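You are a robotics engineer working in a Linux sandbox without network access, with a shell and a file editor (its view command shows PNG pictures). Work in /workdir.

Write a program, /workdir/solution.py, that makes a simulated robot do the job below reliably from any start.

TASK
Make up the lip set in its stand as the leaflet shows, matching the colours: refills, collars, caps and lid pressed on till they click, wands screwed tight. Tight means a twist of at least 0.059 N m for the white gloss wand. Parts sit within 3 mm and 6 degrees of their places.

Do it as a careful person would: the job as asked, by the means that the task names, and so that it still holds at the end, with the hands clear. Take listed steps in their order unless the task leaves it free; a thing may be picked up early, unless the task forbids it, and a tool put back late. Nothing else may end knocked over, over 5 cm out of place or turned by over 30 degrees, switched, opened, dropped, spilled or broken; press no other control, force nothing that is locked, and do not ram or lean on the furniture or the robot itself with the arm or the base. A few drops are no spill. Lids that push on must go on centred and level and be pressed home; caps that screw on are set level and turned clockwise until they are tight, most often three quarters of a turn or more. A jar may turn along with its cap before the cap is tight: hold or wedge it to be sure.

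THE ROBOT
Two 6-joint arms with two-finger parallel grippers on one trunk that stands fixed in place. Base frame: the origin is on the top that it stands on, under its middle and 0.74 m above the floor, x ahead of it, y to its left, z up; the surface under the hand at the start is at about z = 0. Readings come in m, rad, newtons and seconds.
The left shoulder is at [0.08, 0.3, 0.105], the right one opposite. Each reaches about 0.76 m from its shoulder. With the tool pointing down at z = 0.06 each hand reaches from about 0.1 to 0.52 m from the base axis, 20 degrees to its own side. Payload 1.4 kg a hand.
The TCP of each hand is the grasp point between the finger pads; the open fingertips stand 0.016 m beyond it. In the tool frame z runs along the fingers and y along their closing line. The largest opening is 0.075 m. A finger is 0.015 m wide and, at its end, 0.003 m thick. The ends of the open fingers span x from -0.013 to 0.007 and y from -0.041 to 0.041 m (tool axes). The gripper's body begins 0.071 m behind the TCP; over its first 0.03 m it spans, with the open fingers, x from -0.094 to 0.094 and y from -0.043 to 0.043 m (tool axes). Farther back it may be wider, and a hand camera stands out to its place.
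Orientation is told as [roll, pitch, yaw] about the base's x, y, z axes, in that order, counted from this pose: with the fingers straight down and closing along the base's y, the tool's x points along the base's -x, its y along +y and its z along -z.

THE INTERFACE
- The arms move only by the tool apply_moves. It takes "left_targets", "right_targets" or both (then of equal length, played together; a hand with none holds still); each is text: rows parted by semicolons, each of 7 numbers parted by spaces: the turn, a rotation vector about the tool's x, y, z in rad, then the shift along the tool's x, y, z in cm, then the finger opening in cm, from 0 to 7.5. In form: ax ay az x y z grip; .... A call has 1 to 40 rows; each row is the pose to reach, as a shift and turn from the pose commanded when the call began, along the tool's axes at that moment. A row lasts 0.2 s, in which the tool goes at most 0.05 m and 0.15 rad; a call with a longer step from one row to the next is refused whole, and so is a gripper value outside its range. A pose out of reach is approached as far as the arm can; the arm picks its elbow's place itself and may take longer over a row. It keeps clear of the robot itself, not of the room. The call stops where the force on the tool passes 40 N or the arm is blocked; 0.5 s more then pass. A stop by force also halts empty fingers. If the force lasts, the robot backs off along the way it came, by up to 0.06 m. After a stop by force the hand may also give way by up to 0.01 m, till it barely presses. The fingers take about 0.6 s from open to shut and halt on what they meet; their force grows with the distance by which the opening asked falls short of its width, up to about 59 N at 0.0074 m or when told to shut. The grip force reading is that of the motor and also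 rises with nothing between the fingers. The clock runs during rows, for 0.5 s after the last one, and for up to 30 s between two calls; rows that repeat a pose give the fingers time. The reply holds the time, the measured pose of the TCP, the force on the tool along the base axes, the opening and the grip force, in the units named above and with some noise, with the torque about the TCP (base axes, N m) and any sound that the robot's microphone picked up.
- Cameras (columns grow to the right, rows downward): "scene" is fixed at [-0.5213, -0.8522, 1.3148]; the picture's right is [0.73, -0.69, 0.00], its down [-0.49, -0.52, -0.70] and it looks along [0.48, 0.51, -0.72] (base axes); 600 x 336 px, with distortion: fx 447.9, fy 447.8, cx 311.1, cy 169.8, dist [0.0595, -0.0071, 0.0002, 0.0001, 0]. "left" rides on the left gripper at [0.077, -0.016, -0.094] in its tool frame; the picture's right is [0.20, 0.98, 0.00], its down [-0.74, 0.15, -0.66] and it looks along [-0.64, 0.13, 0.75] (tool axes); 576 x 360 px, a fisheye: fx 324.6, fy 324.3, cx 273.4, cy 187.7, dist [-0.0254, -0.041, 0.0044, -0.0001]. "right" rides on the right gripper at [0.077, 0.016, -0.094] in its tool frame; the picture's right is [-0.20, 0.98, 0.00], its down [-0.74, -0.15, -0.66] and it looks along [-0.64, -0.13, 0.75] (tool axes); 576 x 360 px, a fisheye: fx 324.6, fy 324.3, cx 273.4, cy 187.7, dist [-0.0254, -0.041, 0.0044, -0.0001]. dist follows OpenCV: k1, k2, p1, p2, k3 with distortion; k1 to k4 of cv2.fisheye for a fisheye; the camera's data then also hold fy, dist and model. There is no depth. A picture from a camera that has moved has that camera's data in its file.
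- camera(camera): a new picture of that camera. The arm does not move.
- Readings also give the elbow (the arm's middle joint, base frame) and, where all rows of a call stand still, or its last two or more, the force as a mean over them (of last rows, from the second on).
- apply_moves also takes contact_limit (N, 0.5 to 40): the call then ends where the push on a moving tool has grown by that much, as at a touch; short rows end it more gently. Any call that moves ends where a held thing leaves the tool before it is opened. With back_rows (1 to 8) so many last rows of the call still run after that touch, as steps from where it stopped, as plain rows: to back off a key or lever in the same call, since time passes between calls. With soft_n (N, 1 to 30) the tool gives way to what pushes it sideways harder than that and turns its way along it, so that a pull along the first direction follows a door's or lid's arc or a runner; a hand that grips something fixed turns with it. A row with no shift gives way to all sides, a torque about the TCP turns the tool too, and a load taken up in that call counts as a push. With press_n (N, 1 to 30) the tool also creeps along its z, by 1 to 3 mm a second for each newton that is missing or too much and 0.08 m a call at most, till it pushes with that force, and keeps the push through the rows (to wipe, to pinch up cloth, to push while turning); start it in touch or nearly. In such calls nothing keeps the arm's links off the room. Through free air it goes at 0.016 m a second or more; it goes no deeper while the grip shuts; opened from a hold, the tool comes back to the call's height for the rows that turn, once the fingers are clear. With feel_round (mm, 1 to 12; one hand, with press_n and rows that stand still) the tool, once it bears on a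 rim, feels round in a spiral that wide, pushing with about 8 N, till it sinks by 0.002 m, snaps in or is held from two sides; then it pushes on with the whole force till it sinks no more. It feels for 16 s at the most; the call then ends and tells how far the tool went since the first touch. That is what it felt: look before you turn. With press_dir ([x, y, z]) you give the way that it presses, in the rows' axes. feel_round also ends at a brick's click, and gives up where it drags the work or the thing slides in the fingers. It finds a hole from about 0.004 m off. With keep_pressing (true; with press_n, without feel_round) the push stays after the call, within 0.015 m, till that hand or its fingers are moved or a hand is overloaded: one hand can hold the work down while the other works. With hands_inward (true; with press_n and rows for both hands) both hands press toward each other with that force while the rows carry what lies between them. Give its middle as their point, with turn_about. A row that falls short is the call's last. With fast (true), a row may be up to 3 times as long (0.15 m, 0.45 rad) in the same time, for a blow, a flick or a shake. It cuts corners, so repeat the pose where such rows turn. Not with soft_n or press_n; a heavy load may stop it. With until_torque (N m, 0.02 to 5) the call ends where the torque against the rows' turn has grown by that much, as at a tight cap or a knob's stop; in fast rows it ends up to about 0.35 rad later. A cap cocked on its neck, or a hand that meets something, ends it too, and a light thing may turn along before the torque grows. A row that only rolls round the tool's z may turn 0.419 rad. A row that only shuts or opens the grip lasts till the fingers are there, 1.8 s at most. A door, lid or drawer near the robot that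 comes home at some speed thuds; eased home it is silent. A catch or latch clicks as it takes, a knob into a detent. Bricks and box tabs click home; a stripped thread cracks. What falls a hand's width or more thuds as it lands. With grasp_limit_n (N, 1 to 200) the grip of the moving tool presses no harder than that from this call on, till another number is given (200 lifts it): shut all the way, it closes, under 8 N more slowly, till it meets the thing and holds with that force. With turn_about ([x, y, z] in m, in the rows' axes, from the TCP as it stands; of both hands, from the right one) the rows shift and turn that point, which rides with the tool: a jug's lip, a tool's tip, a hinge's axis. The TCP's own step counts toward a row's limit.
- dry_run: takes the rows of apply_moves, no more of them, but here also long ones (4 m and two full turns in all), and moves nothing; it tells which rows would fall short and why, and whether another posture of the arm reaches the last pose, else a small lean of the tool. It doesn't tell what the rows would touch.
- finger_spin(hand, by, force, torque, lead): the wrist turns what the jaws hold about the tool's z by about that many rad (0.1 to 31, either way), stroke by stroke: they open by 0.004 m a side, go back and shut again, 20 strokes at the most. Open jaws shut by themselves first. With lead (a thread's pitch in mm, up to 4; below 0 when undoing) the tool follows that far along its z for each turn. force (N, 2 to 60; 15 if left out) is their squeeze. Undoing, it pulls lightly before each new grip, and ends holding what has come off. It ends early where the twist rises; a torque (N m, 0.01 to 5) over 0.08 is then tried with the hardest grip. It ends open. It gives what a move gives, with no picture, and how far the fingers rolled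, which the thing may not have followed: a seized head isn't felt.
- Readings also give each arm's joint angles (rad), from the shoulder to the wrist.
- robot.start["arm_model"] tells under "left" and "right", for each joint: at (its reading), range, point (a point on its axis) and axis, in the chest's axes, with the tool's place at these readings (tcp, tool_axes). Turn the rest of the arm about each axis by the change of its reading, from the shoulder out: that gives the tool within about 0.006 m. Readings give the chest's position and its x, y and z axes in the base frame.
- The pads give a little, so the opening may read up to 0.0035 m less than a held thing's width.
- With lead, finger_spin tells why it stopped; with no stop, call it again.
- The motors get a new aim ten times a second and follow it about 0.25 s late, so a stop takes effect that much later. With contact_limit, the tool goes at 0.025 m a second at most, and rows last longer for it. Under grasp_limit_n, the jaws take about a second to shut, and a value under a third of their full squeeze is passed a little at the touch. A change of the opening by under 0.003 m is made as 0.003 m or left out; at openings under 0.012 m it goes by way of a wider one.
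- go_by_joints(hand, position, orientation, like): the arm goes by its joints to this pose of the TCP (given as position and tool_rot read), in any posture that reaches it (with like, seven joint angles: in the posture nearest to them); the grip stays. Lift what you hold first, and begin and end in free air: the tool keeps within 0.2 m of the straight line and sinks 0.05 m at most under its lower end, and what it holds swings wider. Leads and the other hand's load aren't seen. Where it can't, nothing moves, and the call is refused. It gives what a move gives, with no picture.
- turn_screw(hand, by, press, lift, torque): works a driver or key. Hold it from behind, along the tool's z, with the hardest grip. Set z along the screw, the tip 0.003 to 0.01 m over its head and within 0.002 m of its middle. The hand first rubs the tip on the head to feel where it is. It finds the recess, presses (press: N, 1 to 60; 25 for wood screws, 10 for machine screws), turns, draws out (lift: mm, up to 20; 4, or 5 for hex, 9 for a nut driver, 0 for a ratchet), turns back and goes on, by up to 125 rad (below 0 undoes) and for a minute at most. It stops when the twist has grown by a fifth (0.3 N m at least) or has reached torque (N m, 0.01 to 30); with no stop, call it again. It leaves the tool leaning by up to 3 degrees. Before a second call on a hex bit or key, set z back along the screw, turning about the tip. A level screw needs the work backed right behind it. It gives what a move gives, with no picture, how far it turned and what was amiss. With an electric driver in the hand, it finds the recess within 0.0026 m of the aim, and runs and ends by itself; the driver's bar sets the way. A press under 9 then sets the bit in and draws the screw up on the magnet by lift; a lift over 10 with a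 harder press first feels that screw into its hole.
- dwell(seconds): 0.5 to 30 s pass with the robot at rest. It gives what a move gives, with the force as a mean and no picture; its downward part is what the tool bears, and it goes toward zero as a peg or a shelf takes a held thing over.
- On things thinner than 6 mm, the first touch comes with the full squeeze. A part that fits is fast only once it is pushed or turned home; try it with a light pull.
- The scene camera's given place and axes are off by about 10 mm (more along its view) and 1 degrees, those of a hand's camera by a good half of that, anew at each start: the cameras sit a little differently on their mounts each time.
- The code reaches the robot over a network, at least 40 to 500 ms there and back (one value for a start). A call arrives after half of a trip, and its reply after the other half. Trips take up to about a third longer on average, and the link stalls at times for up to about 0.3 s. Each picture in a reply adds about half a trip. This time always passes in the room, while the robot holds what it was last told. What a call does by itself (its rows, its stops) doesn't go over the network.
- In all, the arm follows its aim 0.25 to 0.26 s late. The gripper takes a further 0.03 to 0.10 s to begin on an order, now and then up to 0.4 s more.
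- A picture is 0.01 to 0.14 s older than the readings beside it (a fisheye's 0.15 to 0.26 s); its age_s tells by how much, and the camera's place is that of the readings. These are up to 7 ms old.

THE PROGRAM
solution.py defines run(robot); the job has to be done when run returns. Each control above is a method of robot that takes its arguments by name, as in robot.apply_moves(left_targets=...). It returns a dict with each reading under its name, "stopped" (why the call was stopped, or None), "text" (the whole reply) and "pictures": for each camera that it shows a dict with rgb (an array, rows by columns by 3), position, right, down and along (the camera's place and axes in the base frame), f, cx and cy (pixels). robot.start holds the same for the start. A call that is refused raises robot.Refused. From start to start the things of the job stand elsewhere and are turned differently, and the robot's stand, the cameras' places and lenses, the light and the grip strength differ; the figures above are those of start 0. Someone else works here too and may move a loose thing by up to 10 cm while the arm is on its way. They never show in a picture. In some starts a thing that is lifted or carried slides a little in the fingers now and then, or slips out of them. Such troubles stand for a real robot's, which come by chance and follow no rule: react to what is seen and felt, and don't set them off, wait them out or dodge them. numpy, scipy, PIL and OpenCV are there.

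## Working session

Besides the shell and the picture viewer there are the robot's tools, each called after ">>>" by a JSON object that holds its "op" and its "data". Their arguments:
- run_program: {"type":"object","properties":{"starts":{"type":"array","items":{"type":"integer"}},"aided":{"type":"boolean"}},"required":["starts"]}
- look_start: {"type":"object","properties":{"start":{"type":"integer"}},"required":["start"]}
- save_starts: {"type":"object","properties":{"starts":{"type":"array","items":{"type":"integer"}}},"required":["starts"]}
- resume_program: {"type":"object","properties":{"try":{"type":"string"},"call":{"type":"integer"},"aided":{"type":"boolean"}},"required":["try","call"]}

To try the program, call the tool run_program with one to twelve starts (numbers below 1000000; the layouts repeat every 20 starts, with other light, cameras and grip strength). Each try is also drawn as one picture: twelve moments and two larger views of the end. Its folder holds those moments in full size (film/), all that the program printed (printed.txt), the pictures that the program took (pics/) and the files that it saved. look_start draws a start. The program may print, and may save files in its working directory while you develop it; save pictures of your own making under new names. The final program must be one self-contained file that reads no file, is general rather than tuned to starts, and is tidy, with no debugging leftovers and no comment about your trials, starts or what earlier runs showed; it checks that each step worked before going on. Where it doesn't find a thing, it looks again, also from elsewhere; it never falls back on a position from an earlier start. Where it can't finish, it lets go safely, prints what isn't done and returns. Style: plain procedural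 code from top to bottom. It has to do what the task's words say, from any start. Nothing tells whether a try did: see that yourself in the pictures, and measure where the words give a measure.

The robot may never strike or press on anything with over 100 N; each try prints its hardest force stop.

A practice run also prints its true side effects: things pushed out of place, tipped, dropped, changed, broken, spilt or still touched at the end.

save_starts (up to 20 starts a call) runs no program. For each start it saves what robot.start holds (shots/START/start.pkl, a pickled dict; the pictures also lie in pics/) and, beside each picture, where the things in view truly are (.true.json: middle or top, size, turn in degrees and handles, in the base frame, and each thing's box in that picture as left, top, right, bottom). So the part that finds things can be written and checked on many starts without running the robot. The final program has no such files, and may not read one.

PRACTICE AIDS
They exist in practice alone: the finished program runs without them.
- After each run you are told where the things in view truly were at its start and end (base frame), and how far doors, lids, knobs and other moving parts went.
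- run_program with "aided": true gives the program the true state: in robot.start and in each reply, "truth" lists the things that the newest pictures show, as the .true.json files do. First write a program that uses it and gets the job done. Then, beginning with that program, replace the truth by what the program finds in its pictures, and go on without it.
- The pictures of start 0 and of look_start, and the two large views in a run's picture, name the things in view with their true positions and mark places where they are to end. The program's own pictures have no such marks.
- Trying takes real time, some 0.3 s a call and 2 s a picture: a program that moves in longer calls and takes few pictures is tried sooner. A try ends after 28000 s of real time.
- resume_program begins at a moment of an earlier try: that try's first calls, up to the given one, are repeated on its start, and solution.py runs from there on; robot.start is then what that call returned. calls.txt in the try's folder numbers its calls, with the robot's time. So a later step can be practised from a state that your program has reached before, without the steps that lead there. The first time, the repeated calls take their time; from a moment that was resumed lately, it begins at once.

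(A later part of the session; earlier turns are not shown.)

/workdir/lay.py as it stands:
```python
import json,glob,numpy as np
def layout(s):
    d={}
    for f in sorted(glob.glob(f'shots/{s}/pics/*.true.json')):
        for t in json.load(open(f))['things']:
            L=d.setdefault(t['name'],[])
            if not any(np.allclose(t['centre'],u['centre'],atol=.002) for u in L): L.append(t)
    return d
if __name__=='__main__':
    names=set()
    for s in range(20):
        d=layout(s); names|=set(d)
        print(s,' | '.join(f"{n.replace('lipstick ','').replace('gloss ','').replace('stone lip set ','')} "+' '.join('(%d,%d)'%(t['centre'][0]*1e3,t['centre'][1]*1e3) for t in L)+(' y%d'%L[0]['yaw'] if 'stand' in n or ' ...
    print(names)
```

```bash
cd /workdir && cat src/b_move.py src/c_see.py
```

```text
# ---------------------------------------------------------------- moving

def unsettle(arm, spread):
    world.cov[arm.slots, arm.slots][DRIFT, DRIFT] += np.diag(np.square(spread * np.ones(6)))


def read(reply):
    """Takes in the readings of both arms. What is known of an arm's errors fades as it moves."""
    world.reply = reply
    for arm in world.arms:
        roll, pitch, yaw = reply[f'{arm.name}_tool_rot']
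        arm.reading = pose(reply[f'{arm.name}_position'], about(2, yaw) @ about(1, pitch) @ about(0, roll) @ DOWN)
        q = solve_joints(arm, arm.reading)
        moved = np.zeros(6) if arm.q is None else q - arm.q
        arm.q, arm.gap = q, reply[f'{arm.name}_finger_gap']
        keep = np.exp(-norm(moved) / 2)
        fade = np.ones(len(world.x))
        fade[arm.slots][DRIFT] = keep
        world.x *= fade
        world.cov *= np.outer(fade, fade)
        unsettle(arm, np.hypot(DRIFT_SPREAD * np.sqrt(1 - keep ** 2) * (norm(moved) > .01),
                               np.minimum(.3 * abs(moved), .0012)))
    return reply


def send(arm, aims, **options):
    """Plays joint aims as rows, adding rows where a step would be too long."""
    start, rows = inv(arm.commanded), []
    for aim in aims:
        step = untwist(inv(chain(arm, arm.aim)[0]) @ chain(arm, aim)[0])
        count = int(max(norm(step[:3]) / .13, norm(step[3:]) / .04)) + 1
        rows += list(np.linspace(arm.aim, aim, count + 1)[1:])
        arm.aim = aim.copy()
    for first in range(0, len(rows), 40):
        tools = [chain(arm, np.clip(q, LOWEST + .002, HIGHEST - .002))[0] for q in rows[first:first + 40]]
        text = ';'.join(' '.join(f'{v:.5f}' for v in np.r_[untwist(start @ tool) * [1, 1, 1, 100, 100, 100],
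                                                          arm.opening * 100]) for tool in tools)
        reply = read(world.robot.apply_moves(**{f'{arm.name}_targets': text}, **options))
        world.heard += reply['text'].count('snap')
        arm.commanded, start = tools[-1], inv(tools[-1])
        if reply['stopped']:
            arm.commanded, arm.aim = arm.reading, arm.q.copy()
            unsettle(arm, .003)
            break
    return reply


def resting_aim(arm, q=None):
    """The aim that pulls no joint either way."""
    return (arm.q if q is None else q) + arm.lead.mean(0)


def follow(arm, path, least=.002):
    """Goes through joint readings, each aim leading by the joint's friction; shorter moves are left out."""
    aims, last, way = [], arm.q.copy(), np.zeros(6)
    for q in path:
        moving = abs(q - last) > least
        way = np.where(moving, np.sign(q - last), way)
        last = np.where(moving, q, last)
        aims.append(last + np.choose(way.astype(int) + 1, [arm.lead[0], arm.lead.mean(0), arm.lead[1]]))
    reply = send(arm, aims + aims[-1:] * 2 + [resting_aim(arm, last)])
    arm.side_of_play = np.where(way != 0, way, arm.side_of_play)
    if reply['stopped']:
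        raise Setback(f'the {arm.name} arm was stopped: {reply["stopped"]}')
    for j in np.flatnonzero(way):
        row = int(way[j] > 0)
        learnt = arm.lead[row, j] + .4 * np.clip(last[j] - arm.q[j], -.008, .008)
        arm.lead[row, j] = np.clip(learnt, LEAD[row, j] - .015, LEAD[row, j] + .015)


def line(start, end, step=.02):
    """Poses along a straight line."""
    turn = Rotation.from_matrix(end[:3, :3] @ start[:3, :3].T).as_rotvec()
    shift = end[:3, 3] - start[:3, 3]
    count = int(max(norm(shift) / step, norm(turn) / .12)) + 1
    return [pose(start[:3, 3] + shift * k, Rotation.from_rotvec(turn * k).as_matrix() @ start[:3, :3])
            for k in np.arange(1, count + 1) / count]


def glide(arm, tool, step=.02):
    follow(arm, [joints_for(arm, each) for each in line(tool_of(arm), tool, step)])


def reach(arm, tool, within=1.2 * MM, step=.02):
    """Glides to a pose and corrects until the tool is there."""
    for _ in range(4):
        miss = untwist(inv(tool_of(arm)) @ tool)
        if norm(miss[3:]) < within and norm(miss[:3]) < within * 10:
            break
        glide(arm, tool, step)


def set_fingers(arm, opening, **options):
    arm.opening = opening
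    return send(arm, [arm.aim] * 2, **options)


def hand_pose(at, yaw, tilt):
    """The tool at a point, its fingers leaning by tilt away from its camera."""
    return pose(at, about(2, yaw) @ about(1, -tilt) @ DOWN)


def bearing(arm, at):
    return np.arctan2(at[1] - arm.shoulder[1], at[0] - arm.shoulder[0])


def tilt_of(tool):
    return np.arctan2(-tool[2, 0], -tool[2, 2])


def reachable_pose(arm, at, yaw, tilt):
    """The hand's pose with at least this tilt that the arm can take."""
    while tilt < 70 * DEG and joint_room(joints_for(arm, hand_pose(at, yaw, tilt))) < .05:
        tilt += 2 * DEG
    return hand_pose(at, yaw, tilt)


def travel(arm, goal, height):
    """Goes up to a height, across and down to the goal."""
    start = tool_of(arm)
    ends = []
    for tool in (start, goal):
        out = tool[:3, 3] - arm.shoulder
        ends.append(np.array([bearing(arm, tool[:3, 3]), np.hypot(out[0], out[1]), tool[2, 3],
                              wrapped(yaw_of(tool) - bearing(arm, tool[:3, 3])), tilt_of(tool)]))
    tops = [np.where(np.arange(5) == 2, np.maximum(end, height), end) for end in ends]
    path = []
    for a, b, step in ((ends[0], tops[0], .025), (tops[0], tops[1], .035), (tops[1], ends[1], .025)):
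        count = int(max(norm((b - a)[:3] * [a[1], 1, 1]) / step, abs(b - a)[3:].max() / .12) + .9)
        for swing, out, z, yaw, tilt in np.linspace(a, b, count + 1)[1:]:
            at = np.r_[arm.shoulder[:2] + out * np.array([np.cos(swing), np.sin(swing)]), z]
            path.append(joints_for(arm, reachable_pose(arm, at, swing + yaw, tilt)))
        path += path[-1:]
    follow(arm, path[:-2] + [joints_for(arm, goal)])


def lookout(arm, out, inward):
    """A pose high over the table, so far out from the shoulder and swung inward by so many degrees."""
    swing = -arm.side * inward * DEG
    return reachable_pose(arm, np.r_[arm.shoulder[:2] + out * np.array([np.cos(swing), np.sin(swing)]), CRUISE], swing, 0)


def park(arm):
    if norm(tool_of(arm)[:3, 3] - lookout(arm, .22, -35)[:3, 3]) > .03:
        travel(arm, lookout(arm, .22, -35), CRUISE)


def take_command(arm):
    """Lifts the hand by its joints, after which the commanded pose is known."""
    tool = reachable_pose(arm, arm.reading[:3, 3] + [0, 0, .02], yaw_of(arm.reading), 0)
    roll_pitch_yaw = Rotation.from_matrix(tool[:3, :3] @ DOWN).as_euler('xyz')
    read(world.robot.go_by_joints(hand=arm.name, position=tool[:3, 3].tolist(), orientation=roll_pitch_yaw.tolist()))
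    arm.commanded, arm.aim = tool, solve_joints(arm, tool)


# ---------------------------------------------------------------- shapes as the camera sees them

def dots(a, b, spacing):
    """Points along a straight edge, with its direction."""
    a, b = np.array(a, float), np.array(b, float)
    count = max(2, round(norm(b - a) / spacing))
    share = .5 + .92 * ((np.arange(count)[:, None] + .5) / count - .5)
    return np.hstack([(a + (b - a) * share) * MM, np.tile((b - a) / norm(b - a), (count, 1))])


def corners(x, y, half_x, half_y, z):
    return [(x + i * half_x, y + j * half_y, z) for i, j in ((-1, -1), (1, -1), (1, 1), (-1, 1))]


def outline(points, spacing):
    return np.vstack([dots(a, b, spacing) for a, b in zip(points, points[1:] + points[:1])])


def ring(radius, z):
    angle = np.linspace(0, 2 * np.pi, int(12 + 1.5 * radius), endpoint=False)
    cos, sin = np.cos(angle), np.sin(angle)
    return np.c_[radius * cos * MM, radius * sin * MM, np.full_like(cos, z * MM), -sin, cos, 0 * cos]


def fixed_edges(kind):
    edges, pieces = [], PIECES[kind]
    for i, (form, a, b, foot, top, _) in enumerate(pieces):
        if form == 'box':
            spacing = 6 if kind == 'stand' else 3.5
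            low, high = corners(0, 0, a, b, foot), corners(0, 0, a, b, top)
            edges.append(outline(high, spacing))
            if kind != 'stand':
                edges += [outline(low, spacing)] + [dots(p, q, 4) for p, q in zip(low, high)]
        else:
            if i == 0 or pieces[i - 1][2] != a:
                edges.append(ring(a, foot))
            if kind != 'refill' or i == 0:
                edges.append(ring(b, top))
    if kind in BORES:
        edges.append(ring(BORES[kind], pieces[-1][4]))
    if kind == 'stand':
        edges += [outline(corners(x, y, 9, 3, 30), 4) for x, y in MARKS]
    return np.vstack(edges)


def solids(kind):
    out = []
    for form, a, b, foot, top, _ in PIECES[kind]:
        if form == 'box':
            out.append(hull(np.array(corners(0, 0, a, b, foot) + corners(0, 0, a, b, top)) * MM))
        else:
            angle = np.arange(20) * np.pi / 10
            out.append(hull([np.array([r * np.cos(t), r * np.sin(t), z]) * MM
                             for t in angle for r, z in ((a, foot), (b, top))]))
    return out


EDGES = {kind: fixed_edges(kind) for kind in PIECES}
SOLIDS = {kind: solids(kind) for kind in PIECES}
RIMS = {colour: outline(corners(x, y, width / 2, width / 2, 30), 3.5) for colour, (x, y, width) in POCKETS.items()}

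# A finger's outline (mm): x, distance from its pad's plane, z. First the one on the camera's side.
FINGERS = np.array([[[3.6, .1, 16.2], [5.4, 2.3, 14.7], [5.3, 7.2, -12.6], [5.2, 24.6, -54.3],
                     [5.4, 24.5, -60.7], [-10.4, -.1, 14], [-54.1, 1, -46.6]],
                    [[4, .3, 15.8], [5.6, 2.4, 14.8], [5.7, 7.1, -12.4], [5.8, 22.5, -49.5],
                     [4.4, 23.9, -60.7], [-8.3, .3, 15.3], [-54.5, .6, -46.2]]])
FINGER_SOLIDS = [
    [[4, 0, 16.2], [5.5, 2.4, 15], [-9.4, 0, 15], [-9.4, 1.5, 14], [5.5, 0, -12.6], [5.5, 7.2, -12.6], [-29.5, 0, -12.6]],
    [[5.5, 0, -12.6], [5.5, 7.2, -12.6], [-29.5, 0, -12.6], [5.5, 24.6, -54], [5.5, 0, -75], [5.5, 24.6, -75],
     [-54.5, 0, -46.5], [-75, 0, -75], [-75, 20, -75]],
    [[-58, 0, -43], [-96, 0, -54], [-96, 24, -54], [-96, 0, -75], [-96, 24, -75], [-58, 0, -75]]]


def on_finger(points, sign, gap):
    return np.array(points, float) * [1, sign, 1] + [0, sign * gap / MM / 2, 0]


def finger_edges(arm):
    edges = []
    for finger, sign in zip(FINGERS, (-arm.side, arm.side)):
        p = on_finger(finger, sign, arm.gap)
        edges += [dots(p[a], p[b], spacing) for a, b, spacing in ((1, 2, 3), (2, 3, 3), (3, 4, 3), (5, 6, 5), (0, 5, 4))]
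    return np.vstack(edges)


def block(xs, ys, zs):
    return hull(np.array(list(product(xs, ys, zs))) * MM)


def gripper_solids(gap):
    fingers = [hull(on_finger(piece, sign, gap) * MM) for piece in FINGER_SOLIDS for sign in (-1, 1)]
    return fingers + [block((-96, 7), (-45, 45), (-64, -200))]


def edges_of(kind, eye):
    """Edge points and directions in a thing's own frame, with the outlines of round pieces as seen from eye."""
    edges, toward, away = [EDGES[kind]], np.arctan2(eye[1], eye[0]), np.hypot(eye[0], eye[1]) / MM
    for form, a, b, foot, top, _ in PIECES[kind]:
        if form == 'round':
            aside = np.arccos(np.clip((a + (b - a) / (top - foot) * (eye[2] / MM - foot)) / max(away, 1e-6), -1, 1))
            for t in (toward + aside, toward - aside):
                cos, sin = np.cos(t), np.sin(t)
                edges.append(dots((a * cos, a * sin, foot), (b * cos, b * sin, top), 2.5))
    if kind == 'stand':
        filled = [t.colour for t in world.things if t.parent is not None and t.parent.kind == 'stand']
        edges += [rim for colour, rim in RIMS.items() if colour not in filled]
    return np.vstack(edges)


# ---------------------------------------------------------------- pictures

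def take_picture(arm, shot=None):
    shot = shot or world.robot.camera(camera=arm.name)['pictures'][arm.name]
    rgb = cv2.GaussianBlur(shot['rgb'].astype(np.float32), (0, 0), .6)
    smooth = cv2.GaussianBlur(np.sqrt(rgb + 10), (0, 0), .8)
    du, dv = (cv2.Sobel(smooth, cv2.CV_32F, *order, ksize=3) for order in ((1, 0), (0, 1)))
    uu, uv, vv = (cv2.transform(a * b, np.ones((1, 3))) for a, b in ((du, du), (du, dv), (dv, dv)))
    scale = max(.5, 3 * float(np.sqrt(np.median((uu + vv)[::4, ::4]))))
    across = [np.sqrt(np.maximum(uu * np.float32(np.cos(t) ** 2) + uv * np.float32(np.sin(2 * t))
                                 + vv * np.float32(np.sin(t) ** 2), 0)) for t in np.arange(8) * np.pi / 8]
    sharp = [np.maximum(across[k] - across[k - 4], 0) for k in range(8)]
    sharp = [m / (m + 2 * scale) for m in sharp]
    wide = [cv2.GaussianBlur(m, (0, 0), 2) for m in sharp]
    grain = float(np.median(norm(rgb[::3, 2::3] - rgb[::3, :-2:3], axis=2)))
    return Bag(arm=arm, rgb=rgb, sharp=np.array(sharp), wide=np.array(wide), grain=max(grain, 1.5),
               focal=np.array([shot['f'], shot['fy']]), centre=np.array([shot['cx'], shot['cy']]),
               dist=np.array(shot['dist']), size=np.array(rgb.shape[1::-1]))


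def project(pic, points):
    off = np.maximum(np.hypot(points[..., 0], points[..., 1]), 1e-12)
    angle = np.minimum(np.arctan2(off, points[..., 2]), 1.3)
    bent = angle * (1 + angle ** 2 * np.polyval(pic.dist[::-1], angle ** 2))
    return points[..., :2] * (bent / off)[..., None] * pic.focal + pic.centre


def in_picture(pic, pixels, border=5):
    return (((pixels > border) & (pixels < pic.size - 1 - border)).all(-1)
            & (norm(pixels - pic.centre, axis=-1) < .94 * pic.focal[0]))


def sample(image, pixels):
    flat = pixels.astype(np.float32).reshape(len(pixels), -1, 2)
    out = cv2.remap(image, flat, None, cv2.INTER_LINEAR, borderMode=cv2.BORDER_REPLICATE)
    return out.reshape(pixels.shape[:-1] + image.shape[2:])


def screens(arm):
    """All that may hide something from the arm's camera: owner, frame (from the camera's), solids, bounding ball."""
    return [(None, mount_of(arm), gripper_solids(arm.gap), None)] + screens_of(world.things, camera_of(arm))


def screens_of(things, camera):
    out = []
    for thing in things:
        frame, top = inv(place_of(thing)) @ camera, PIECES[thing.kind][-1][4] * MM
        radius = np.hypot(top / 2, 1.42 * max(piece[1] for piece in PIECES[thing.kind]) * MM) + 2 * MM
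        out.append((thing, frame, SOLIDS[thing.kind], (mapped(inv(frame), (0, 0, top / 2)), radius)))
    return out


def in_sight(points, owner, blockers):
    """Which of a thing's points (camera frame) nothing hides."""
    clear = np.ones(len(points), bool)
    rays = points / norm(points, axis=1, keepdims=True)
    for thing, frame, pieces, ball in blockers:
        near = clear if ball is None else clear & (ball[0] @ ball[0] - (rays @ ball[0]) ** 2 < ball[1] ** 2)
        if near.any():
            margin = -.25 * MM if thing is owner else .8 * MM
            own = mapped(frame, points[near])
            clear[near] = ~np.any([hides(planes, frame[:3, 3], own, margin) for planes in pieces], axis=0)
    return clear


def seen_edges(pic, thing, blockers):
    """The edges of a thing that should show in the picture, in its own frame."""
    if thing.kind == 'arm':
        return finger_edges(thing)
    frame = inv(camera_of(pic.arm)) @ place_of(thing)
    edges = edges_of(thing.kind, inv(frame)[:3, 3])
    edges = edges[edges[:, 2] >= thing.sunk_to - 1e-6]
    edges = edges[in_picture(pic, project(pic, mapped(frame, edges[:, :3])))]
    return edges[in_sight(mapped(frame, edges[:, :3]), thing, blockers)]


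def drawn(pic, thing, edges):
    """Pixels and normals of edge points, and how the pixels move with the thing's twist before the camera."""
    frame = inv(camera_of(pic.arm)) @ place_of(thing)
    points = mapped(frame, edges[:, :3])
    pixels = project(pic, points)
    shift = np.stack([project(pic, points + step) - pixels for step in np.eye(3) * 1e-6], 2) / 1e-6
    along = np.einsum('nij,nj->ni', shift, edges[:, 3:] @ frame[:3, :3].T)
    normals = along[:, ::-1] * [1, -1] / np.maximum(norm(along, axis=1, keepdims=True), 1e-9)
    return pixels, normals, np.concatenate([np.cross(points[:, None], shift), shift], 2)


def find_edges(pic, pixels, normals, reach_px):
    """How far along its normal each point's edge lies, and a weight for its contrast."""
    steps = np.arange(-reach_px - 1.5, reach_px + 1.6, .5)
    centres = pixels[:, None] + normals[:, None] * steps[:, None]
    aside = normals[:, None, ::-1] * [1, -1]
    profile = sum(sample(pic.rgb, centres + k * aside) for k in (-1.5, 0, 1.5)) / 3
    slope = norm(profile[:, 3:] - profile[:, :-3], axis=2)
    steps = (steps[3:] + steps[:-3]) / 2
    peak = (slope[:, 1:-1] >= slope[:, :-2]) & (slope[:, 1:-1] > slope[:, 2:])
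    merit = peak * np.sqrt(slope[:, 1:-1]) * np.exp(-(steps[1:-1] / reach_px) ** 2)
    best, rows = merit.argmax(1) + 1, np.arange(len(pixels))
    before, top, after = (slope[rows, best + k] for k in (-1, 0, 1))
    offset = steps[best] + .25 * (before - after) / np.minimum(before - 2 * top + after, -1e-6)
    weight = np.clip((top - 1.2 * pic.grain) / (3 * pic.grain), 0, 1) * (merit.max(1) > 0) * in_picture(pic, pixels, 2)
    return np.where(weight > 0, offset, 0), weight


# ---------------------------------------------------------------- fitting the state to a picture

def edge_score(maps, pixels, normals):
    """Mean edge strength under sets of edge points (the last axis but one)."""
    facing = np.round(np.arctan2(normals[..., 1], normals[..., 0]) * 8 / np.pi).astype(int) % 8
    u = np.clip(pixels[..., 0] + .5, 0, maps.shape[2] - 1).astype(np.int32)
    v = np.clip(pixels[..., 1] + .5, 0, maps.shape[1] - 1).astype(np.int32)
    return maps[facing, v, u].mean(-1)


def search(pic, group, root, rounds):
    """Tries out the ways in which the picture of a group is most in doubt, and moves the state to the best.

    root is a square root of the state's covariance; what is left of it is returned.
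    """
    for _ in range(rounds):
        moves = motion_in_view(pic.arm, [thing for thing, _ in group])
        parts = [drawn(pic, thing, edges) for thing, edges in group]
        thin = slice(None, None, sum(len(edges) for _, edges in group) // 160 + 1)
        pixels, normals = (np.vstack([part[k] for part in parts])[thin] for k in (0, 1))
        flow = np.concatenate([part[2] @ (move @ root) for part, move in zip(parts, moves)])[thin]
        _, sizes, ways = np.linalg.svd(np.einsum('ni,nis->ns', normals, flow), full_matrices=False)
        sizes, ways = sizes[:3] / np.sqrt(len(pixels)), ways[:3]
        if sizes[0] < .6:
            break
        step = max(.9, np.prod(6.4 * np.maximum(sizes, .3)) ** (1 / 3) / 24)
        ticks = [np.arange(-int(3.2 * size / step), int(3.2 * size / step) + 1) * step / max(size, 1e-9) for size in sizes]
        tries = np.stack(np.meshgrid(*ticks), -1).reshape(-1, 3).astype(np.float32)
        shifts = (tries @ (flow @ ways.T).reshape(-1, 3).T.astype(np.float32)).reshape(len(tries), -1, 2)
        score = edge_score(pic.wide if sizes[0] > 2 else pic.sharp, pixels.astype(np.float32) + shifts, normals)
        best = tries[(score * (1 - .012 * (tries ** 2).sum(1))).argmax()]
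        world.x = world.x + root @ (best @ ways)
        root = root - (root @ ways.T) * (1 - np.minimum(1, max(step, .25 * sizes[0]) * .55 / np.maximum(sizes, 1e-9))) @ ways
    return root


def square_root(cov):
    values, vectors = np.linalg.eigh(cov)
    kept = values > 1e-14
    return vectors[:, kept] * np.sqrt(values[kept])


def refine(pic, group, prior, root, reach_px):
    """One pass of the filter's update from the edges near the drawn ones. Returns the covariance after it."""
    moves = motion_in_view(pic.arm, [thing for thing, _ in group])
    found = []
    for (thing, edges), move in zip(group, moves):
        pixels, normals, flow = drawn(pic, thing, edges)
        outward = pixels - pixels.mean(0)
        bias = np.c_[.15 * normals, .35 * (normals * outward).sum(1) / norm(outward, axis=1).mean()]
        found.append((thing, np.einsum('ni,nis->ns', normals, flow), move, bias, *find_edges(pic, pixels, normals, reach_px)))
    start = world.x
    for _ in range(3):
        grip, pull = np.eye(root.shape[1]), 0
        for thing, slopes, move, bias, offset, weight in found:
            left = offset - slopes @ (move @ (world.x - start))
            thing.support = np.mean((abs(left) < .9) * np.minimum(1, 2 * weight))
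            trust = weight / (1 + (left / (.3 * reach_px)) ** 2) ** 2 / .4 ** 2
            # All edges of one thing share a small bias in place and size, which their number does not average out.
            both = np.c_[slopes, bias, offset + slopes @ (move @ (start - prior))]
            sums = both.T @ (both * trust[:, None])
            sums -= sums[:, 6:9] @ np.linalg.solve(sums[6:9, 6:9] + np.eye(3), sums[6:9])
            lever = move @ root
            grip = grip + lever.T @ sums[:6, :6] @ lever
            pull = pull + lever.T @ sums[:6, 9]
        world.x = prior + root @ np.linalg.solve(grip, pull)
    return root @ np.linalg.solve(grip, root.T)


def visible_group(pic, things):
    blockers = screens(pic.arm)
    group = [(thing, seen_edges(pic, thing, blockers)) for thing in things]
    return [(thing, edges) for thing, edges in group if len(edges) >= 14]


def fit(pic, things):
    """Corrects the state by a picture. Returns the things that showed and those that should have but did not."""
    prior, root, missing = world.x.copy(), square_root(world.cov), []
    group = visible_group(pic, things)
    standing = [each for each in group if not rides_on(each[0], pic.arm)]
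    rest = search(pic, standing, root, 3) if standing else root
    for each in sorted(group, key=lambda each: -len(each[1])):
        rest = search(pic, [each], rest, 2)
    cov, group = world.cov, visible_group(pic, things)
    for reach_px in (3, 2, 2, 1.5):
        if not group:
            world.x = prior
            return [], missing
        cov = refine(pic, group, prior, root, reach_px)
        if reach_px == 2:
            missing += [thing for thing, _ in group if thing.kind != 'arm' and thing.support < .25]
            group = [each for each in group if not among(each[0], missing)]
    world.cov = cov
    return [thing for thing, _ in group], missing


def among(thing, things):
    return any(thing is other for other in things)


def look(arm):
    pic = take_picture(arm)
    for thing in world.things:
        if thing.parent is None:
            loosen(thing, [0, 0, .002, .00015, .00015, 0])
    other_hands = [a for a in world.arms if a is not arm]
    pic.shown, pic.missing = fit(pic, [t for t in world.things if not any(rides_on(t, a) for a in other_hands)])
    return pic


def wake(robot):
    """Sets up the state, takes command of both arms and finds how their cameras sit from the fingers' outlines."""
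    world.__dict__.update(robot=robot, x=np.zeros(0), cov=np.zeros((0, 0)), things=[], fixtures=[], heard=0)
    world.arms = [new_arm('left', 1), new_arm('right', -1)]
    read(robot.start)
    for arm in world.arms:
        fit(take_picture(arm, robot.start['pictures'][arm.name]), [arm])
```

```bash
cd /workdir && cat src/d_plan.py src/f_work.py
```

```text
# ---------------------------------------------------------------- planning a grip

def things_of(kind):
    return [thing for thing in world.things if thing.kind == kind]


def grip_of(kind, tilt):
    """The tool's pose in the frame of a part that it grips at this tilt."""
    height = GRIPS[kind][0] * MM + .007 * np.sin(tilt) + .005 * np.cos(tilt)
    return hand_pose((0, 0, height), 0, tilt) @ pose(-PAD)


def open_width(kind):
    return (GRIPS[kind][1] + 14) * MM


def square_to(frame, yaw, kind):
    """An upright frame at the same place, turned to the yaw or, for a square part, as near to it as its faces allow."""
    return upright(frame[:3, 3], yaw + wrapped(yaw_of(frame) - yaw, np.pi / 2) * (kind in SQUARE))


def mouth_on(holder, thing):
    """The mouth that takes the thing, in the holder's frame."""
    x, y, _ = POCKETS[thing.colour] if holder.kind == 'stand' else (0, 0, 0)
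    return pose((x * MM, y * MM, FITS[thing.kind].mouth))


def low_side(arm, mouth, kind):
    """The side of a part that goes in first: toward the shoulder, for a square one the nearest corner."""
    angle = bearing(arm, mouth[:3, 3])
    if kind in SQUARE:
        angle += wrapped(yaw_of(mouth) + np.pi / 4 - angle, np.pi / 2)
    return -np.array([np.cos(angle), np.sin(angle), 0])


def leaning(frame, low, angle):
    """A frame tipped about its origin so that its side toward low sinks."""
    return pose(frame[:3, 3], Rotation.from_rotvec(np.cross((0, 0, angle), low)).as_matrix() @ frame[:3, :3])


def surroundings(arm, thing, holder, around):
    """What a hand that works on a thing has to keep clear of: its own solids, the things near, and points on them."""
    camera = block((63, 103), np.array([-20, 20]) - 16 * arm.side, (-121, -81))
    hand = gripper_solids(open_width(thing.kind)) + gripper_solids(GRIPS[thing.kind][1] * MM)[:-1] + [camera]
    near = [t for t in world.things if t is not thing and t.kind != 'stand' and not (holder and holder.kind != 'stand' and rides_on(t, holder))
            and norm(place_of(t)[:2, 3] - around[:2]) < .2]
    points = [mapped(place_of(t), EDGES[t.kind][::2, :3]) for t in near] + [world.fixtures]
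    return hand, near, np.vstack(points)


def pose_cost(arm, tools, target, hand, near, points):
    """How awkward it is to work on a target point through these poses of the tool, of which the first is the lowest."""
    rooms = [joint_room(joints_for(arm, tool)) for tool in tools]
    camera = tools[1] @ arm.mount
    if min(rooms) < .04 or (tools[0] @ arm.mount)[2, 3] < .055:
        return np.inf
    own = np.vstack([mapped(inv(tool), points) for tool in tools[:2]])
    own = own[(own[:, 2] < .03) & (abs(own[:, 1]) < .07)]
    clear = min((own @ planes[:, :3].T + planes[:, 3]).max(1).min(initial=1) for planes in hand)
    spots = mapped(inv(camera), target + np.array(corners(0, 0, .006, .006, 0)))
    hidden = 1 - in_sight(spots, None, screens_of(near, camera)).mean()
    askew = wrapped(yaw_of(tools[0]) - bearing(arm, target))
    return (max(0, .009 - clear) / .003) ** 2 + 4 * hidden + .7 * askew ** 2 + 8 * max(0, .15 - min(rooms))


def best_yaws(arm, thing, frame, holder, tilts):
    """For each tilt the cost and the best yaw of the hand to take a thing from a frame, or to fit it into a holder's mouth."""
    kind, scene = thing.kind, surroundings(arm, thing, holder, frame[:3, 3])
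    yaws = bearing(arm, frame[:3, 3]) + np.linspace(-1, 1, 11) * 100 * DEG
    places = {round(yaw_of(place), 3): place for place in (square_to(frame, yaw, kind) for yaw in yaws)}.values()
    out = []
    for tilt in tilts:
        options = []
        for place in places:
            if holder is None:
                stations = [place, place, raised(place, lift_of(thing))]
            else:
                fit = FITS[kind]
                stations = [raised(place, -fit.depth), leaning(place, low_side(arm, place, kind), fit.lean), raised(place, fit.over)]
            tools = [station @ grip_of(kind, tilt) for station in stations]
            options.append((pose_cost(arm, tools, frame[:3, 3] + [0, 0, thing.sunk_to * (holder is None)], *scene), yaw_of(place)))
        out.append(min(options))
    return np.array(out)


def lift_of(thing):
    """How far a thing has to rise to be free."""
    return thing.sunk_to + .008


TILTS = np.arange(4, 41, 4) * DEG


def best_move(arm, picks, puts):
    costs = picks[:, 0] + puts[:, 0] + (TILTS / (20 * DEG)) ** 3 + .3 * (TILTS < 6 * DEG)
    best = costs.argmin()
    return Bag(arm=arm, cost=costs[best], tilt=TILTS[best], pick_yaw=picks[best, 1], put_yaw=puts[best, 1], spot=None)


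def free_spots(thing):
    """Places where a part can be set down: where parts stood on the trays, and on the table between the trays."""
    parts = [t for t in world.things if t.kind != 'stand']
    spots = [np.r_[t.home[:2, 3], TRAY] for t in parts if t.kind not in ('wand', 'refill')]
    spots += [np.array([x, y, 0]) for x in np.arange(.18, .4, .04) for y in np.arange(-.16, .17, .04)
              if min(norm(t.home[:2, 3] - (x, y)) for t in parts) > .11]
    stand = inv(place_of(things_of('stand')[0]))
    return [spot for spot in spots if (abs(mapped(stand, spot)[:2]) > (.15, .095)).any()
            and all(norm(place_of(t)[:2, 3] - spot[:2]) > .05 for t in parts)]


def plan(thing, holder):
    """The best way to bring a thing to its holder; if that is awkward, the first leg by way of the other arm."""
    mouth = place_of(holder) @ mouth_on(holder, thing)
    picks = [best_yaws(arm, thing, place_of(thing), None, TILTS) for arm in world.arms]
    puts = [best_yaws(arm, thing, mouth, holder, TILTS) for arm in world.arms]
    best = min((best_move(*each) for each in zip(world.arms, picks, puts)), key=lambda move: move.cost)
    if best.cost > 5 and thing.kind != 'wand':
        first, second = (int(np.argmin([best_move(None, each, np.zeros_like(each)).cost for each in ends])) for ends in (picks, puts))
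        arms = world.arms[first], world.arms[second]
        for spot in sorted(free_spots(thing), key=lambda spot: sum(norm(spot - arm.shoulder) ** 4 for arm in arms))[:4]:
            there = [best_yaws(arm, thing, upright(spot, 0), None, TILTS) for arm in arms]
            move = best_move(arms[0], picks[first], there[0])
            move.cost += best_move(arms[1], there[1], puts[second]).cost + 2
            if move.cost < best.cost:
                best, best.spot = move, spot
    if best.cost > 40:
        raise Setback(f'there is no room to handle the {label(thing)}')
    return best


def jobs():
    """The leaflet's steps in their order: the kind of part and the colour of the pocket where it belongs."""
    for kind in FITS:
        base = kind if FITS[kind].holder == 'stand' else FITS[kind].holder
        for colour in COLOURS[base]:
            yield kind, colour


def holder_for(kind, colour):
    return next(t for t in things_of(FITS[kind].holder) if t.kind == 'stand' or t.colour == colour)


def part_for(kind, colour):
    """A loose part for the job: of like parts the one nearest to the robot's middle."""
    parts = [t for t in things_of(kind) if not t.done and (kind not in COLOURS or t.colour == colour)]
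    return min(parts, key=lambda t: abs(place_of(t)[1, 3]))


def note_fixtures():
    """Points on the leaflet, which leans back behind the trays."""
    back = np.median([t.home[0, 3] for t in things_of('cap') + things_of('wand')]) + .075
    middle = np.mean([t.home[1, 3] for t in things_of('cap') + things_of('wand')])
    world.fixtures = np.array([(back + .55 * z, middle + y, z) for z in np.arange(0, .2, .02) for y in np.arange(-.24, .25, .02)])


# ---------------------------------------------------------------- picking up

def top_of(kind):
    return PIECES[kind][-1][4] * MM


def clearing(kind):
    """How far the hand rises from its grip till the fingertips are over the part."""
    return top_of(kind) - GRIPS[kind][0] * MM + .01


def pick(move, thing):
    arm = move.arm

    def grasp(height):
        return raised(square_to(place_of(thing), move.pick_yaw, thing.kind) @ grip_of(thing.kind, move.tilt), height)

    arm.opening = open_width(thing.kind)
    travel(arm, grasp(clearing(thing.kind)), cruise(arm))
    for height, within in ((clearing(thing.kind), 3 * MM), (.003, 2 * MM)):
        reach(arm, grasp(height), within, .012)
        pic = look(arm)
        note('pick h', height * 1e3, 'miss', untwist(inv(tool_of(arm)) @ grasp(height)) * 1e3, 'sup', float(thing.support)); show(pic)
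        if not among(thing, pic.shown):
            raise Setback(f'the {label(thing)} is not where it was')
    reach(arm, grasp(0))
    set_fingers(arm, 0, grasp_limit_n=30)
    note('closed gap', arm.gap * 1e3, 'force', world.reply[f'{arm.name}_grip_force'], 'miss', untwist(inv(tool_of(arm)) @ grasp(0)) * 1e3)
    lift = lift_of(thing)
    take(arm, thing)
    check_grip(arm)
    glide(arm, raised(tool_of(arm), lift), .006)


def take(arm, thing):
    """Notes that the fingers have shut on a thing, which centres it and squares it between them."""
    local = inv(tool_of(arm)) @ place_of(thing) @ upright((0, 0, 0), yaw_of(tool_of(arm)) - yaw_of(place_of(thing)))
    foot = local[:3, 3] * [1, 0, 1]
    attach(thing, arm, pose(foot, about(1, np.arctan2(-local[0, 2], -local[2, 2])) @ DOWN),
           [.008, .012, .008, .0006, .0003, .0007], pose(PAD))
    arm.held, thing.sunk_to = thing, 0.


def check_grip(arm):
    if abs(arm.gap / MM + .8 - GRIPS[arm.held.kind][1]) > 2:
        raise Setback(f'the {label(arm.held)} is not in the fingers')


def cruise(arm):
    """The height at which the hand and what it holds pass over everything."""
    return .155 + (GRIPS[arm.held.kind][0] * MM - .012 if arm.held else 0)


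def holding_pose(thing, place):
    return place @ inv(local_of(thing))


# ---------------------------------------------------------------- setting in

UP = np.array([0, 0, 1.])
JOLT = np.array([3, 6, 6, 6, 4, 3]) * 1e-3


def pushing_aim(arm, q, way, point, force):
    """The aim that takes the joints to q, each going its way, while a point on the tool pushes with a force."""
    return q + arm.lead.mean(0) + way * (arm.lead[1] - arm.lead[0]) / 2 + force @ levers(arm, point) / STIFFNESS


def aim_at(arm, thing, spot):
    """Turns the wrist till the thing's foot will land on a spot when the shoulder alone lowers it."""
    for _ in range(3):
        foot = place_of(thing)[:3, 3]
        lever = levers(arm, foot)
        landing = np.eye(3)[:2] - np.outer(lever[:2, 1] / lever[2, 1], UP)
        miss = landing @ (spot - foot)
        if norm(miss) < .7 * MM:
            break
        change = np.zeros(6)
        change[3:5] = np.linalg.solve(landing @ lever[:, 3:5], miss)
        change *= abs(change) > .002
        goal = arm.q + change
        follow(arm, [goal - .014 * (change != 0)] * 2 + [goal])


def slip_in(arm, thing, mouth, low):
    """Sets the leaning thing down on the mouth, slides it till its low edge catches, and rights it."""
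    fit, foot = FITS[thing.kind], place_of(thing)[:3, 3]
    rel = lambda: untwist(inv(mouth) @ place_of(thing)) * 1e3
    lever = levers(arm, foot)
    sweep = (-low if fit.ring else low) * (fit.lean > 0)
    shoulder, sliding = np.eye(6)[1], np.zeros(6)
    sliding[[1, 3, 4]] = np.linalg.solve(lever[:, [1, 3, 4]], sweep)
    down = arm.q + shoulder * (mouth[2, 3] - foot[2] - .001) / lever[2, 1]
    aims = [pushing_aim(arm, q, shoulder, foot, 0 * UP) for q in np.linspace(arm.q, down, 4)]
    aims += [pushing_aim(arm, down, shoulder, foot, -force * UP) for force in (.6, 1.2, 2, 2)]
    way = np.where(shoulder, 1, np.clip(.6 * sliding, -1, 1))
    aims += [pushing_aim(arm, down + .007 * k * sliding, way, foot, 1.8 * k * sweep - 2 * UP) for k in np.linspace(0, 1, 8)]
    send(arm, aims + aims[-1:])
    note('   slid', rel(), world.reply[f'{arm.name}_ft_force'])
    caught, shares = pose(place_of(thing)[:3, 3], mouth[:3, :3]), np.linspace(0, 1, 7)[1:]
    path = [joints_for(arm, holding_pose(thing, raised(leaning(caught, low, fit.lean * (1 - k)), -.003 * k))) for k in shares]
    way = np.clip((path[-1] - arm.q) / .01, -1, 1)
    aims = [pushing_aim(arm, q, way, foot, 1.5 * (1 - k * k) * sweep - 1.5 * UP) for q, k in zip(path, shares)]
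    send(arm, aims + aims[-1:] + [resting_aim(arm, path[-1])])
    note('   righted', rel(), world.reply[f'{arm.name}_ft_force'])


def jolted(arm, holder):
    """Adds the doubt that comes of a touch: the arm flexes, and the holder shifts within its play."""
    unsettle(arm, JOLT)
    if holder.kind != 'stand':
        loosen(holder, [.02, .02, .02, .0003, .0003, 0])
        holder = holder.parent
    loosen(holder, [0, 0, .003, .0004, .0004, 0])
    if arm.held:
        loosen(arm.held, [.003, .02, .003, .0004, .0001, .0006], pose(PAD))


def enter(move, thing, holder):
    """Brings the held thing's foot into or round its holder's mouth."""
    arm, fit = move.arm, FITS[thing.kind]

    def mouth():
        return square_to(place_of(holder) @ mouth_on(holder, thing), move.put_yaw, thing.kind)

    def rel():
        return untwist(inv(mouth()) @ place_of(thing)) * 1e3

    low = low_side(arm, mouth(), thing.kind)
    back = .0015 * (low if fit.ring else -low) * (fit.lean > 0)
    travel(arm, holding_pose(thing, raised(mouth(), fit.over)), cruise(arm))
    check_grip(arm)
    before = local_of(thing)
    loosen(thing, [.004, .03, .004, .001, .0001, .002], pose(PAD))
    pic = look(arm); show(pic)
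    note('over', rel(), 'in hand', untwist(inv(before) @ local_of(thing)) * 1e3, 'sup', float(thing.support), float(holder.support))
    reach(arm, holding_pose(thing, raised(mouth(), fit.over)), 2.5 * MM)
    for attempt, (along, across) in enumerate([(0, 0), (0, 0), (.7, 1), (.7, -1), (-1, 0), (1.5, 0), (0, 2), (0, -2)]):
        aside = back + (along * back / .0015 + across * np.cross(UP, low)) * MM if fit.lean else (along * low + across * np.cross(UP, low)) * MM
        lever = levers(arm, mouth()[:3, 3])[:, 1]
        hover = pose(aside + lever * .005 / lever[2]) @ leaning(mouth(), low, fit.lean)
        reach(arm, holding_pose(thing, hover), 2 * MM, .008)
        show(look(arm))
        aim_at(arm, thing, mouth()[:3, 3] + aside)
        note('  hover', rel(), 'sup', float(thing.support), float(holder.support))
        slip_in(arm, thing, mouth(), low)
        jolted(arm, holder)
        show(look(arm))
        note('   seen', rel(), float(thing.support), float(holder.support))
        depth = mouth()[2, 3] - place_of(thing)[2, 3]
        if depth > .003:
            note('ENTERED', label(thing), attempt)
            return
        glide(arm, holding_pose(thing, upright(place_of(thing)[:3, 3] + (depth + .007) * UP, yaw_of(mouth()))), .004)
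        jolted(arm, holder)
        show(look(arm))
    raise Setback(f'the {label(thing)} would not go in')


def bear_down(arm, thing, place, force, drive=1.):
    """Steers the thing to a place while pushing it down with a force."""
    q = joints_for(arm, holding_pose(thing, place))
    way = drive * np.clip((joints_for(arm, holding_pose(thing, raised(place, -.003))) - q) / .002, -1, 1)
    return send(arm, np.linspace(arm.aim, pushing_aim(arm, q, way, place[:3, 3], -force * UP), 3)[1:])


def seat_of(holder, thing):
    """Where the thing is to end, in its holder's frame."""
    return raised(mouth_on(holder, thing), -FITS[thing.kind].depth)


def press_home(arm, thing, holder, heard):
    """Pushes the thing down its holder, ever harder where it stops, till it clicks or bears."""
    fit, force = FITS[thing.kind], 0
    base = holder if holder.kind == 'stand' else holder.parent
    axis = place_of(base) @ mouth_on(base, thing if holder.kind == 'stand' else holder)
    axis = upright((*axis[:2, 3], 0), yaw_of(place_of(thing)))
    top = (place_of(holder) @ mouth_on(holder, thing))[2, 3]
    for _ in range(40):
        height = place_of(thing)[2, 3]
        r = bear_down(arm, thing, raised(axis, height - .004), force)
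        note('   sink F', force, 'depth', (top - place_of(thing)[2, 3]) * 1e3, 'off', untwist(inv(axis) @ place_of(thing))[:5] * 1e3, 'F', r[f'{arm.name}_ft_force'], r['stopped'], 'SNAP' * (world.heard - heard))
        if r['stopped'] or (fit.clicks and world.heard > heard):
            break
        if height - place_of(thing)[2, 3] < .001:
            if force >= (24 if fit.clicks else 3):
                break
            force += 3
    bear_down(arm, thing, raised(axis, place_of(thing)[2, 3] + .001 + .0005 * force), 0, 0)


def let_go(arm, holder):
    """Opens the fingers and lifts them clear of the thing, which is taken to stay on the holder."""
    thing, arm.held = arm.held, None
    turn = yaw_of(place_of(thing)) - yaw_of(place_of(holder))
    set_fingers(arm, open_width(thing.kind))
    play = [.02, .02, .02, .0005, .0005, .0015] if holder.kind == 'stand' else [.01, .01, 0, .0002, .0002, .0015]
    attach(thing, holder, square_to(seat_of(holder, thing), turn, thing.kind), play)
    jolted(arm, holder)
    glide(arm, reachable_pose(arm, tool_of(arm)[:3, 3] + clearing(thing.kind) * UP, yaw_of(tool_of(arm)), tilt_of(tool_of(arm))), .008)


def put_down(move, thing):
    arm = move.arm
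    spot = upright(move.spot, move.put_yaw)
    travel(arm, holding_pose(thing, raised(spot, .012)), cruise(arm))
    check_grip(arm)
    show(look(arm))
    reach(arm, holding_pose(thing, raised(spot, .003)), 1.5 * MM, .006)
    for _ in range(8):
        height = place_of(thing)[2, 3]
        bear_down(arm, thing, raised(spot, height - spot[2, 3] - .003), 0)
        if height - place_of(thing)[2, 3] < .0007 and height < spot[2, 3] + .002:
            break
    note('put down', untwist(inv(spot) @ place_of(thing)) * 1e3)
    send(arm, [resting_aim(arm)])
    set_fingers(arm, open_width(thing.kind))
    arm.held = None
    attach(thing, None, upright((*place_of(thing)[:2, 3], spot[2, 3]), yaw_of(place_of(thing))), [0, 0, .03, .002, .002, .0003])
    unsettle(arm, JOLT)
    glide(arm, raised(tool_of(arm), clearing(thing.kind)), .008)
    show(look(arm))


def do_job(kind, colour):
    thing, holder = part_for(kind, colour), holder_for(kind, colour)
    while True:
        move = plan(thing, holder)
        note('====', kind, colour, move.arm.name, 'tilt', move.tilt / DEG, 'cost', move.cost, 'spot', move.spot)
        park(next(arm for arm in world.arms if arm is not move.arm))
        pick(move, thing)
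        if move.spot is None:
            break
        put_down(move, thing)
    heard = world.heard
    checkpoint()
    enter(move, thing, holder)
    press_home(move.arm, thing, holder, heard)
    if kind == 'wand':
        jolted(move.arm, holder); show(look(move.arm)); note('wand at', untwist(inv(place_of(holder) @ seat_of(holder, thing)) @ place_of(thing)) * 1e3, float(thing.support)); checkpoint()
    let_go(move.arm, holder)
    show(look(move.arm))
    note('left', kind, untwist(inv(seat_of(holder, thing)) @ local_of(thing)) * 1e3, float(thing.support), 'snaps', world.heard - heard)
    thing.done = True
    checkpoint()
```

```bash
cd /workdir && cat src/dev.py e11.py off.py
```

```text
# ---- development harness
import pickle, time, sys, traceback
np.set_printoptions(precision=2, suppress=True, linewidth=200)
CALLS = []
LOGF = []
def note(*a):
    s = ' '.join(('%.2f' % x) if isinstance(x, float) else str(x) for x in a)
    LOGF.append('[%d %.0fs] ' % (len(CALLS) + getattr(world, 'call0', 0), getattr(world, 'reply', {}).get('time_s', 0)) + s)
    if getattr(world, 'echo', False): print(LOGF[-1])
class Recorder:
    def __init__(s, robot, keep=False): s.robot, s.start, s.Refused, s.keep = robot, robot.start, robot.Refused, keep
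    def __getattr__(s, name):
        def call(**k):
            r = getattr(s.robot, name)(**k)
            q = dict(r)
            if not s.keep and q.get('pictures'): q['pictures'] = {n: {a: b for a, b in p.items() if a != 'rgb'} for n, p in q['pictures'].items()}
            CALLS.append((name, k, q)); return r
        return call
def dump():
    pickle.dump((world.robot.start, CALLS), open('calls.pkl', 'wb')); open('log.txt', 'w').write('\n'.join(LOGF) + '\n')
def overlay(pic,things=None,s=2,box=None):
    box=box or (0,0,576,360); x0,y0,x1,y1=box
    im=cv2.resize((255*(pic.rgb[y0:y1,x0:x1,::-1]/255.)**.75).astype(np.uint8),None,fx=s,fy=s,interpolation=cv2.INTER_CUBIC)
    for t,e in visible_group(pic,things or world.things):
        uv=drawn(pic,t,e)[0]; col=(255,255,0) if t.kind=='arm' or t.support>=.35 else (0,0,255)
        for u,v in uv: cv2.circle(im,(int((u-x0+.5)*s*8),int((v-y0+.5)*s*8)),7,col,-1,cv2.LINE_AA,3)
    return np.ascontiguousarray(im[::-1,::-1])
def show(pic):
    cv2.imwrite('o%04d.jpg' % (len(CALLS) + getattr(world, 'call0', 0)), overlay(pic, s=3), [cv2.IMWRITE_JPEG_QUALITY, 88])
def checkpoint():
    n = len(CALLS) + getattr(world, 'call0', 0)
    d = {k: v for k, v in world.__dict__.items() if k not in ('robot', 'reply')}
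    pickle.dump(d, open('state%04d.pkl' % n, 'wb')); note('checkpoint', n)
def restore(robot, path, keep=True):
    world.__dict__.update(pickle.load(open(path, 'rb'))); world.robot = Recorder(robot, keep)
    world.call0 = int(path[-8:-4]); read(robot.start)
def seed_truth(robot):
    c = [t for p in [robot.start['truth']] for t in (p['things'] if isinstance(p, dict) else p) if 'stand' in t['name']][0]['centre']
    s = min(LAYOUTS, key=lambda s: norm(np.array(LAYOUTS[s][0][2][:2]) - c[:2]))
    for k, col, (x, y, z, yaw) in LAYOUTS[s]:
        t = new_thing(k, col, upright((x, y, z), yaw), [0, 0, .02, .001, .001, .0003]); t.sunk_to = {'wand': .043, 'refill': .008}.get(k, 0)
    return s
def find(kind, colour=None):
    return [t for t in world.things if t.kind == kind and colour in (None, t.colour)]
_look = look
def look(arm):
    if getattr(world, 'keep_states', True):
        n = len(CALLS) + getattr(world, 'call0', 0) + 1
        pickle.dump({k: v for k, v in world.__dict__.items() if k not in ('robot', 'reply')}, open('pre%04d.pkl' % n, 'wb'))
    return _look(arm)
def run(robot):
    try:
        wake(Recorder(robot,True)); s = seed_truth(robot); note_fixtures()
        left, right = world.arms
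        for arm in world.arms: take_command(arm); travel(arm,lookout(arm,.22,-10),.19)
        todo = {3: 0, 2: 0, 17: 0, 11: 1, 16: 1, 12: 1, 19: 2, 6: 2}[s]
        for arm in world.arms:
            for out,inward in [(.19,30),(.21,55)]:
                travel(arm,lookout(arm,out,inward),.19); show(look(arm))
            park(arm)
        for kind, colour in [[('tube', 'brown'), ('collar', 'brown'), ('wand', 'brown')], [('case', 'pink'), ('refill', 'pink'), ('cap', 'pink')], [('pot', 'green'), ('lid', 'green')]][todo]:
            do_job(kind, colour)
    except Exception as e: print(repr(e)); note(traceback.format_exc())
    finally: dump()
import pickle,time,sys,glob,os
SRC=sorted(glob.glob('src/[a-z]_*.py'))+['src/dev.py']
for f in SRC: exec(compile(open(f).read(),f,'exec'))
from lay import layout
np.set_printoptions(precision=2,suppress=True,linewidth=200)
def truth(s):
    d=layout(s%20); out=[]
    def P(t,dx=0,dy=0):
        y=t['yaw']*DEG; return upright([*t['centre'][:2],t['foot_top_z'][0]],y)@pose((dx,dy,0))
    out.append(('stand','stone',P(d['stone lip set stand'][0])))
    for c in COLOURS['tube']:
        t=d[f'{c} gloss tube'][0]; out+=[('tube',c,P(t)),('collar','gold',P(t,0,.07)),('wand','white',raised(P(t,0,-.072),.006))]
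    for c in COLOURS['case']:
        t=d[f'{c} lipstick case'][0]; out+=[('case',c,P(t)),('refill',c,P(d[f'{c} lipstick refill'][0])),('cap','gold',P(t,0,-.14))]
    t=d['green balm pot'][0]; out+=[('pot','green',P(t)),('lid','gold',P(t,0,-.09))]
    return out
def seed(s):
    for k,c,T in truth(s):
        t=new_thing(k,c,T,[0,0,.01,.0005,.0005,.0002]); t.sunk_to={'wand':.043,'refill':.008}.get(k,0)
def overlay(pic,things=None,s=2,box=None):
    box=box or (0,0,576,360); x0,y0,x1,y1=box
    im=cv2.resize((255*(pic.rgb[y0:y1,x0:x1,::-1]/255.)**.75).astype(np.uint8),None,fx=s,fy=s,interpolation=cv2.INTER_CUBIC)
    for t,e in visible_group(pic,things or world.things):
        uv=drawn(pic,t,e)[0]; col=(255,255,0) if t.kind=='arm' or t.support>=.35 else (0,0,255)
        for u,v in uv: cv2.circle(im,(int((u-x0+.5)*s*8),int((v-y0+.5)*s*8)),7,col,-1,cv2.LINE_AA,3)
    return np.ascontiguousarray(im[::-1,::-1])
def survey_pics(s,run='010'):
    st,C=pickle.load(open(f'runs/{run}_start{s}/calls.pkl','rb')); wake(Bag(start=st))
    def gen():
        for n,k,r in C:
            if n=='camera':
                arm=world.arms[k['camera']=='right']; yield take_picture(arm,r['pictures'][arm.name])
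            else:
                q=[a.q.copy() for a in world.arms]; read(r)
                for a,b in zip(world.arms,q): a.side_of_play=np.where(abs(a.q-b)>.01,np.sign(a.q-b),a.side_of_play)
    return gen()
STARTS=[20,21,22,23,24,25,27,28,30,33,35,36]
```

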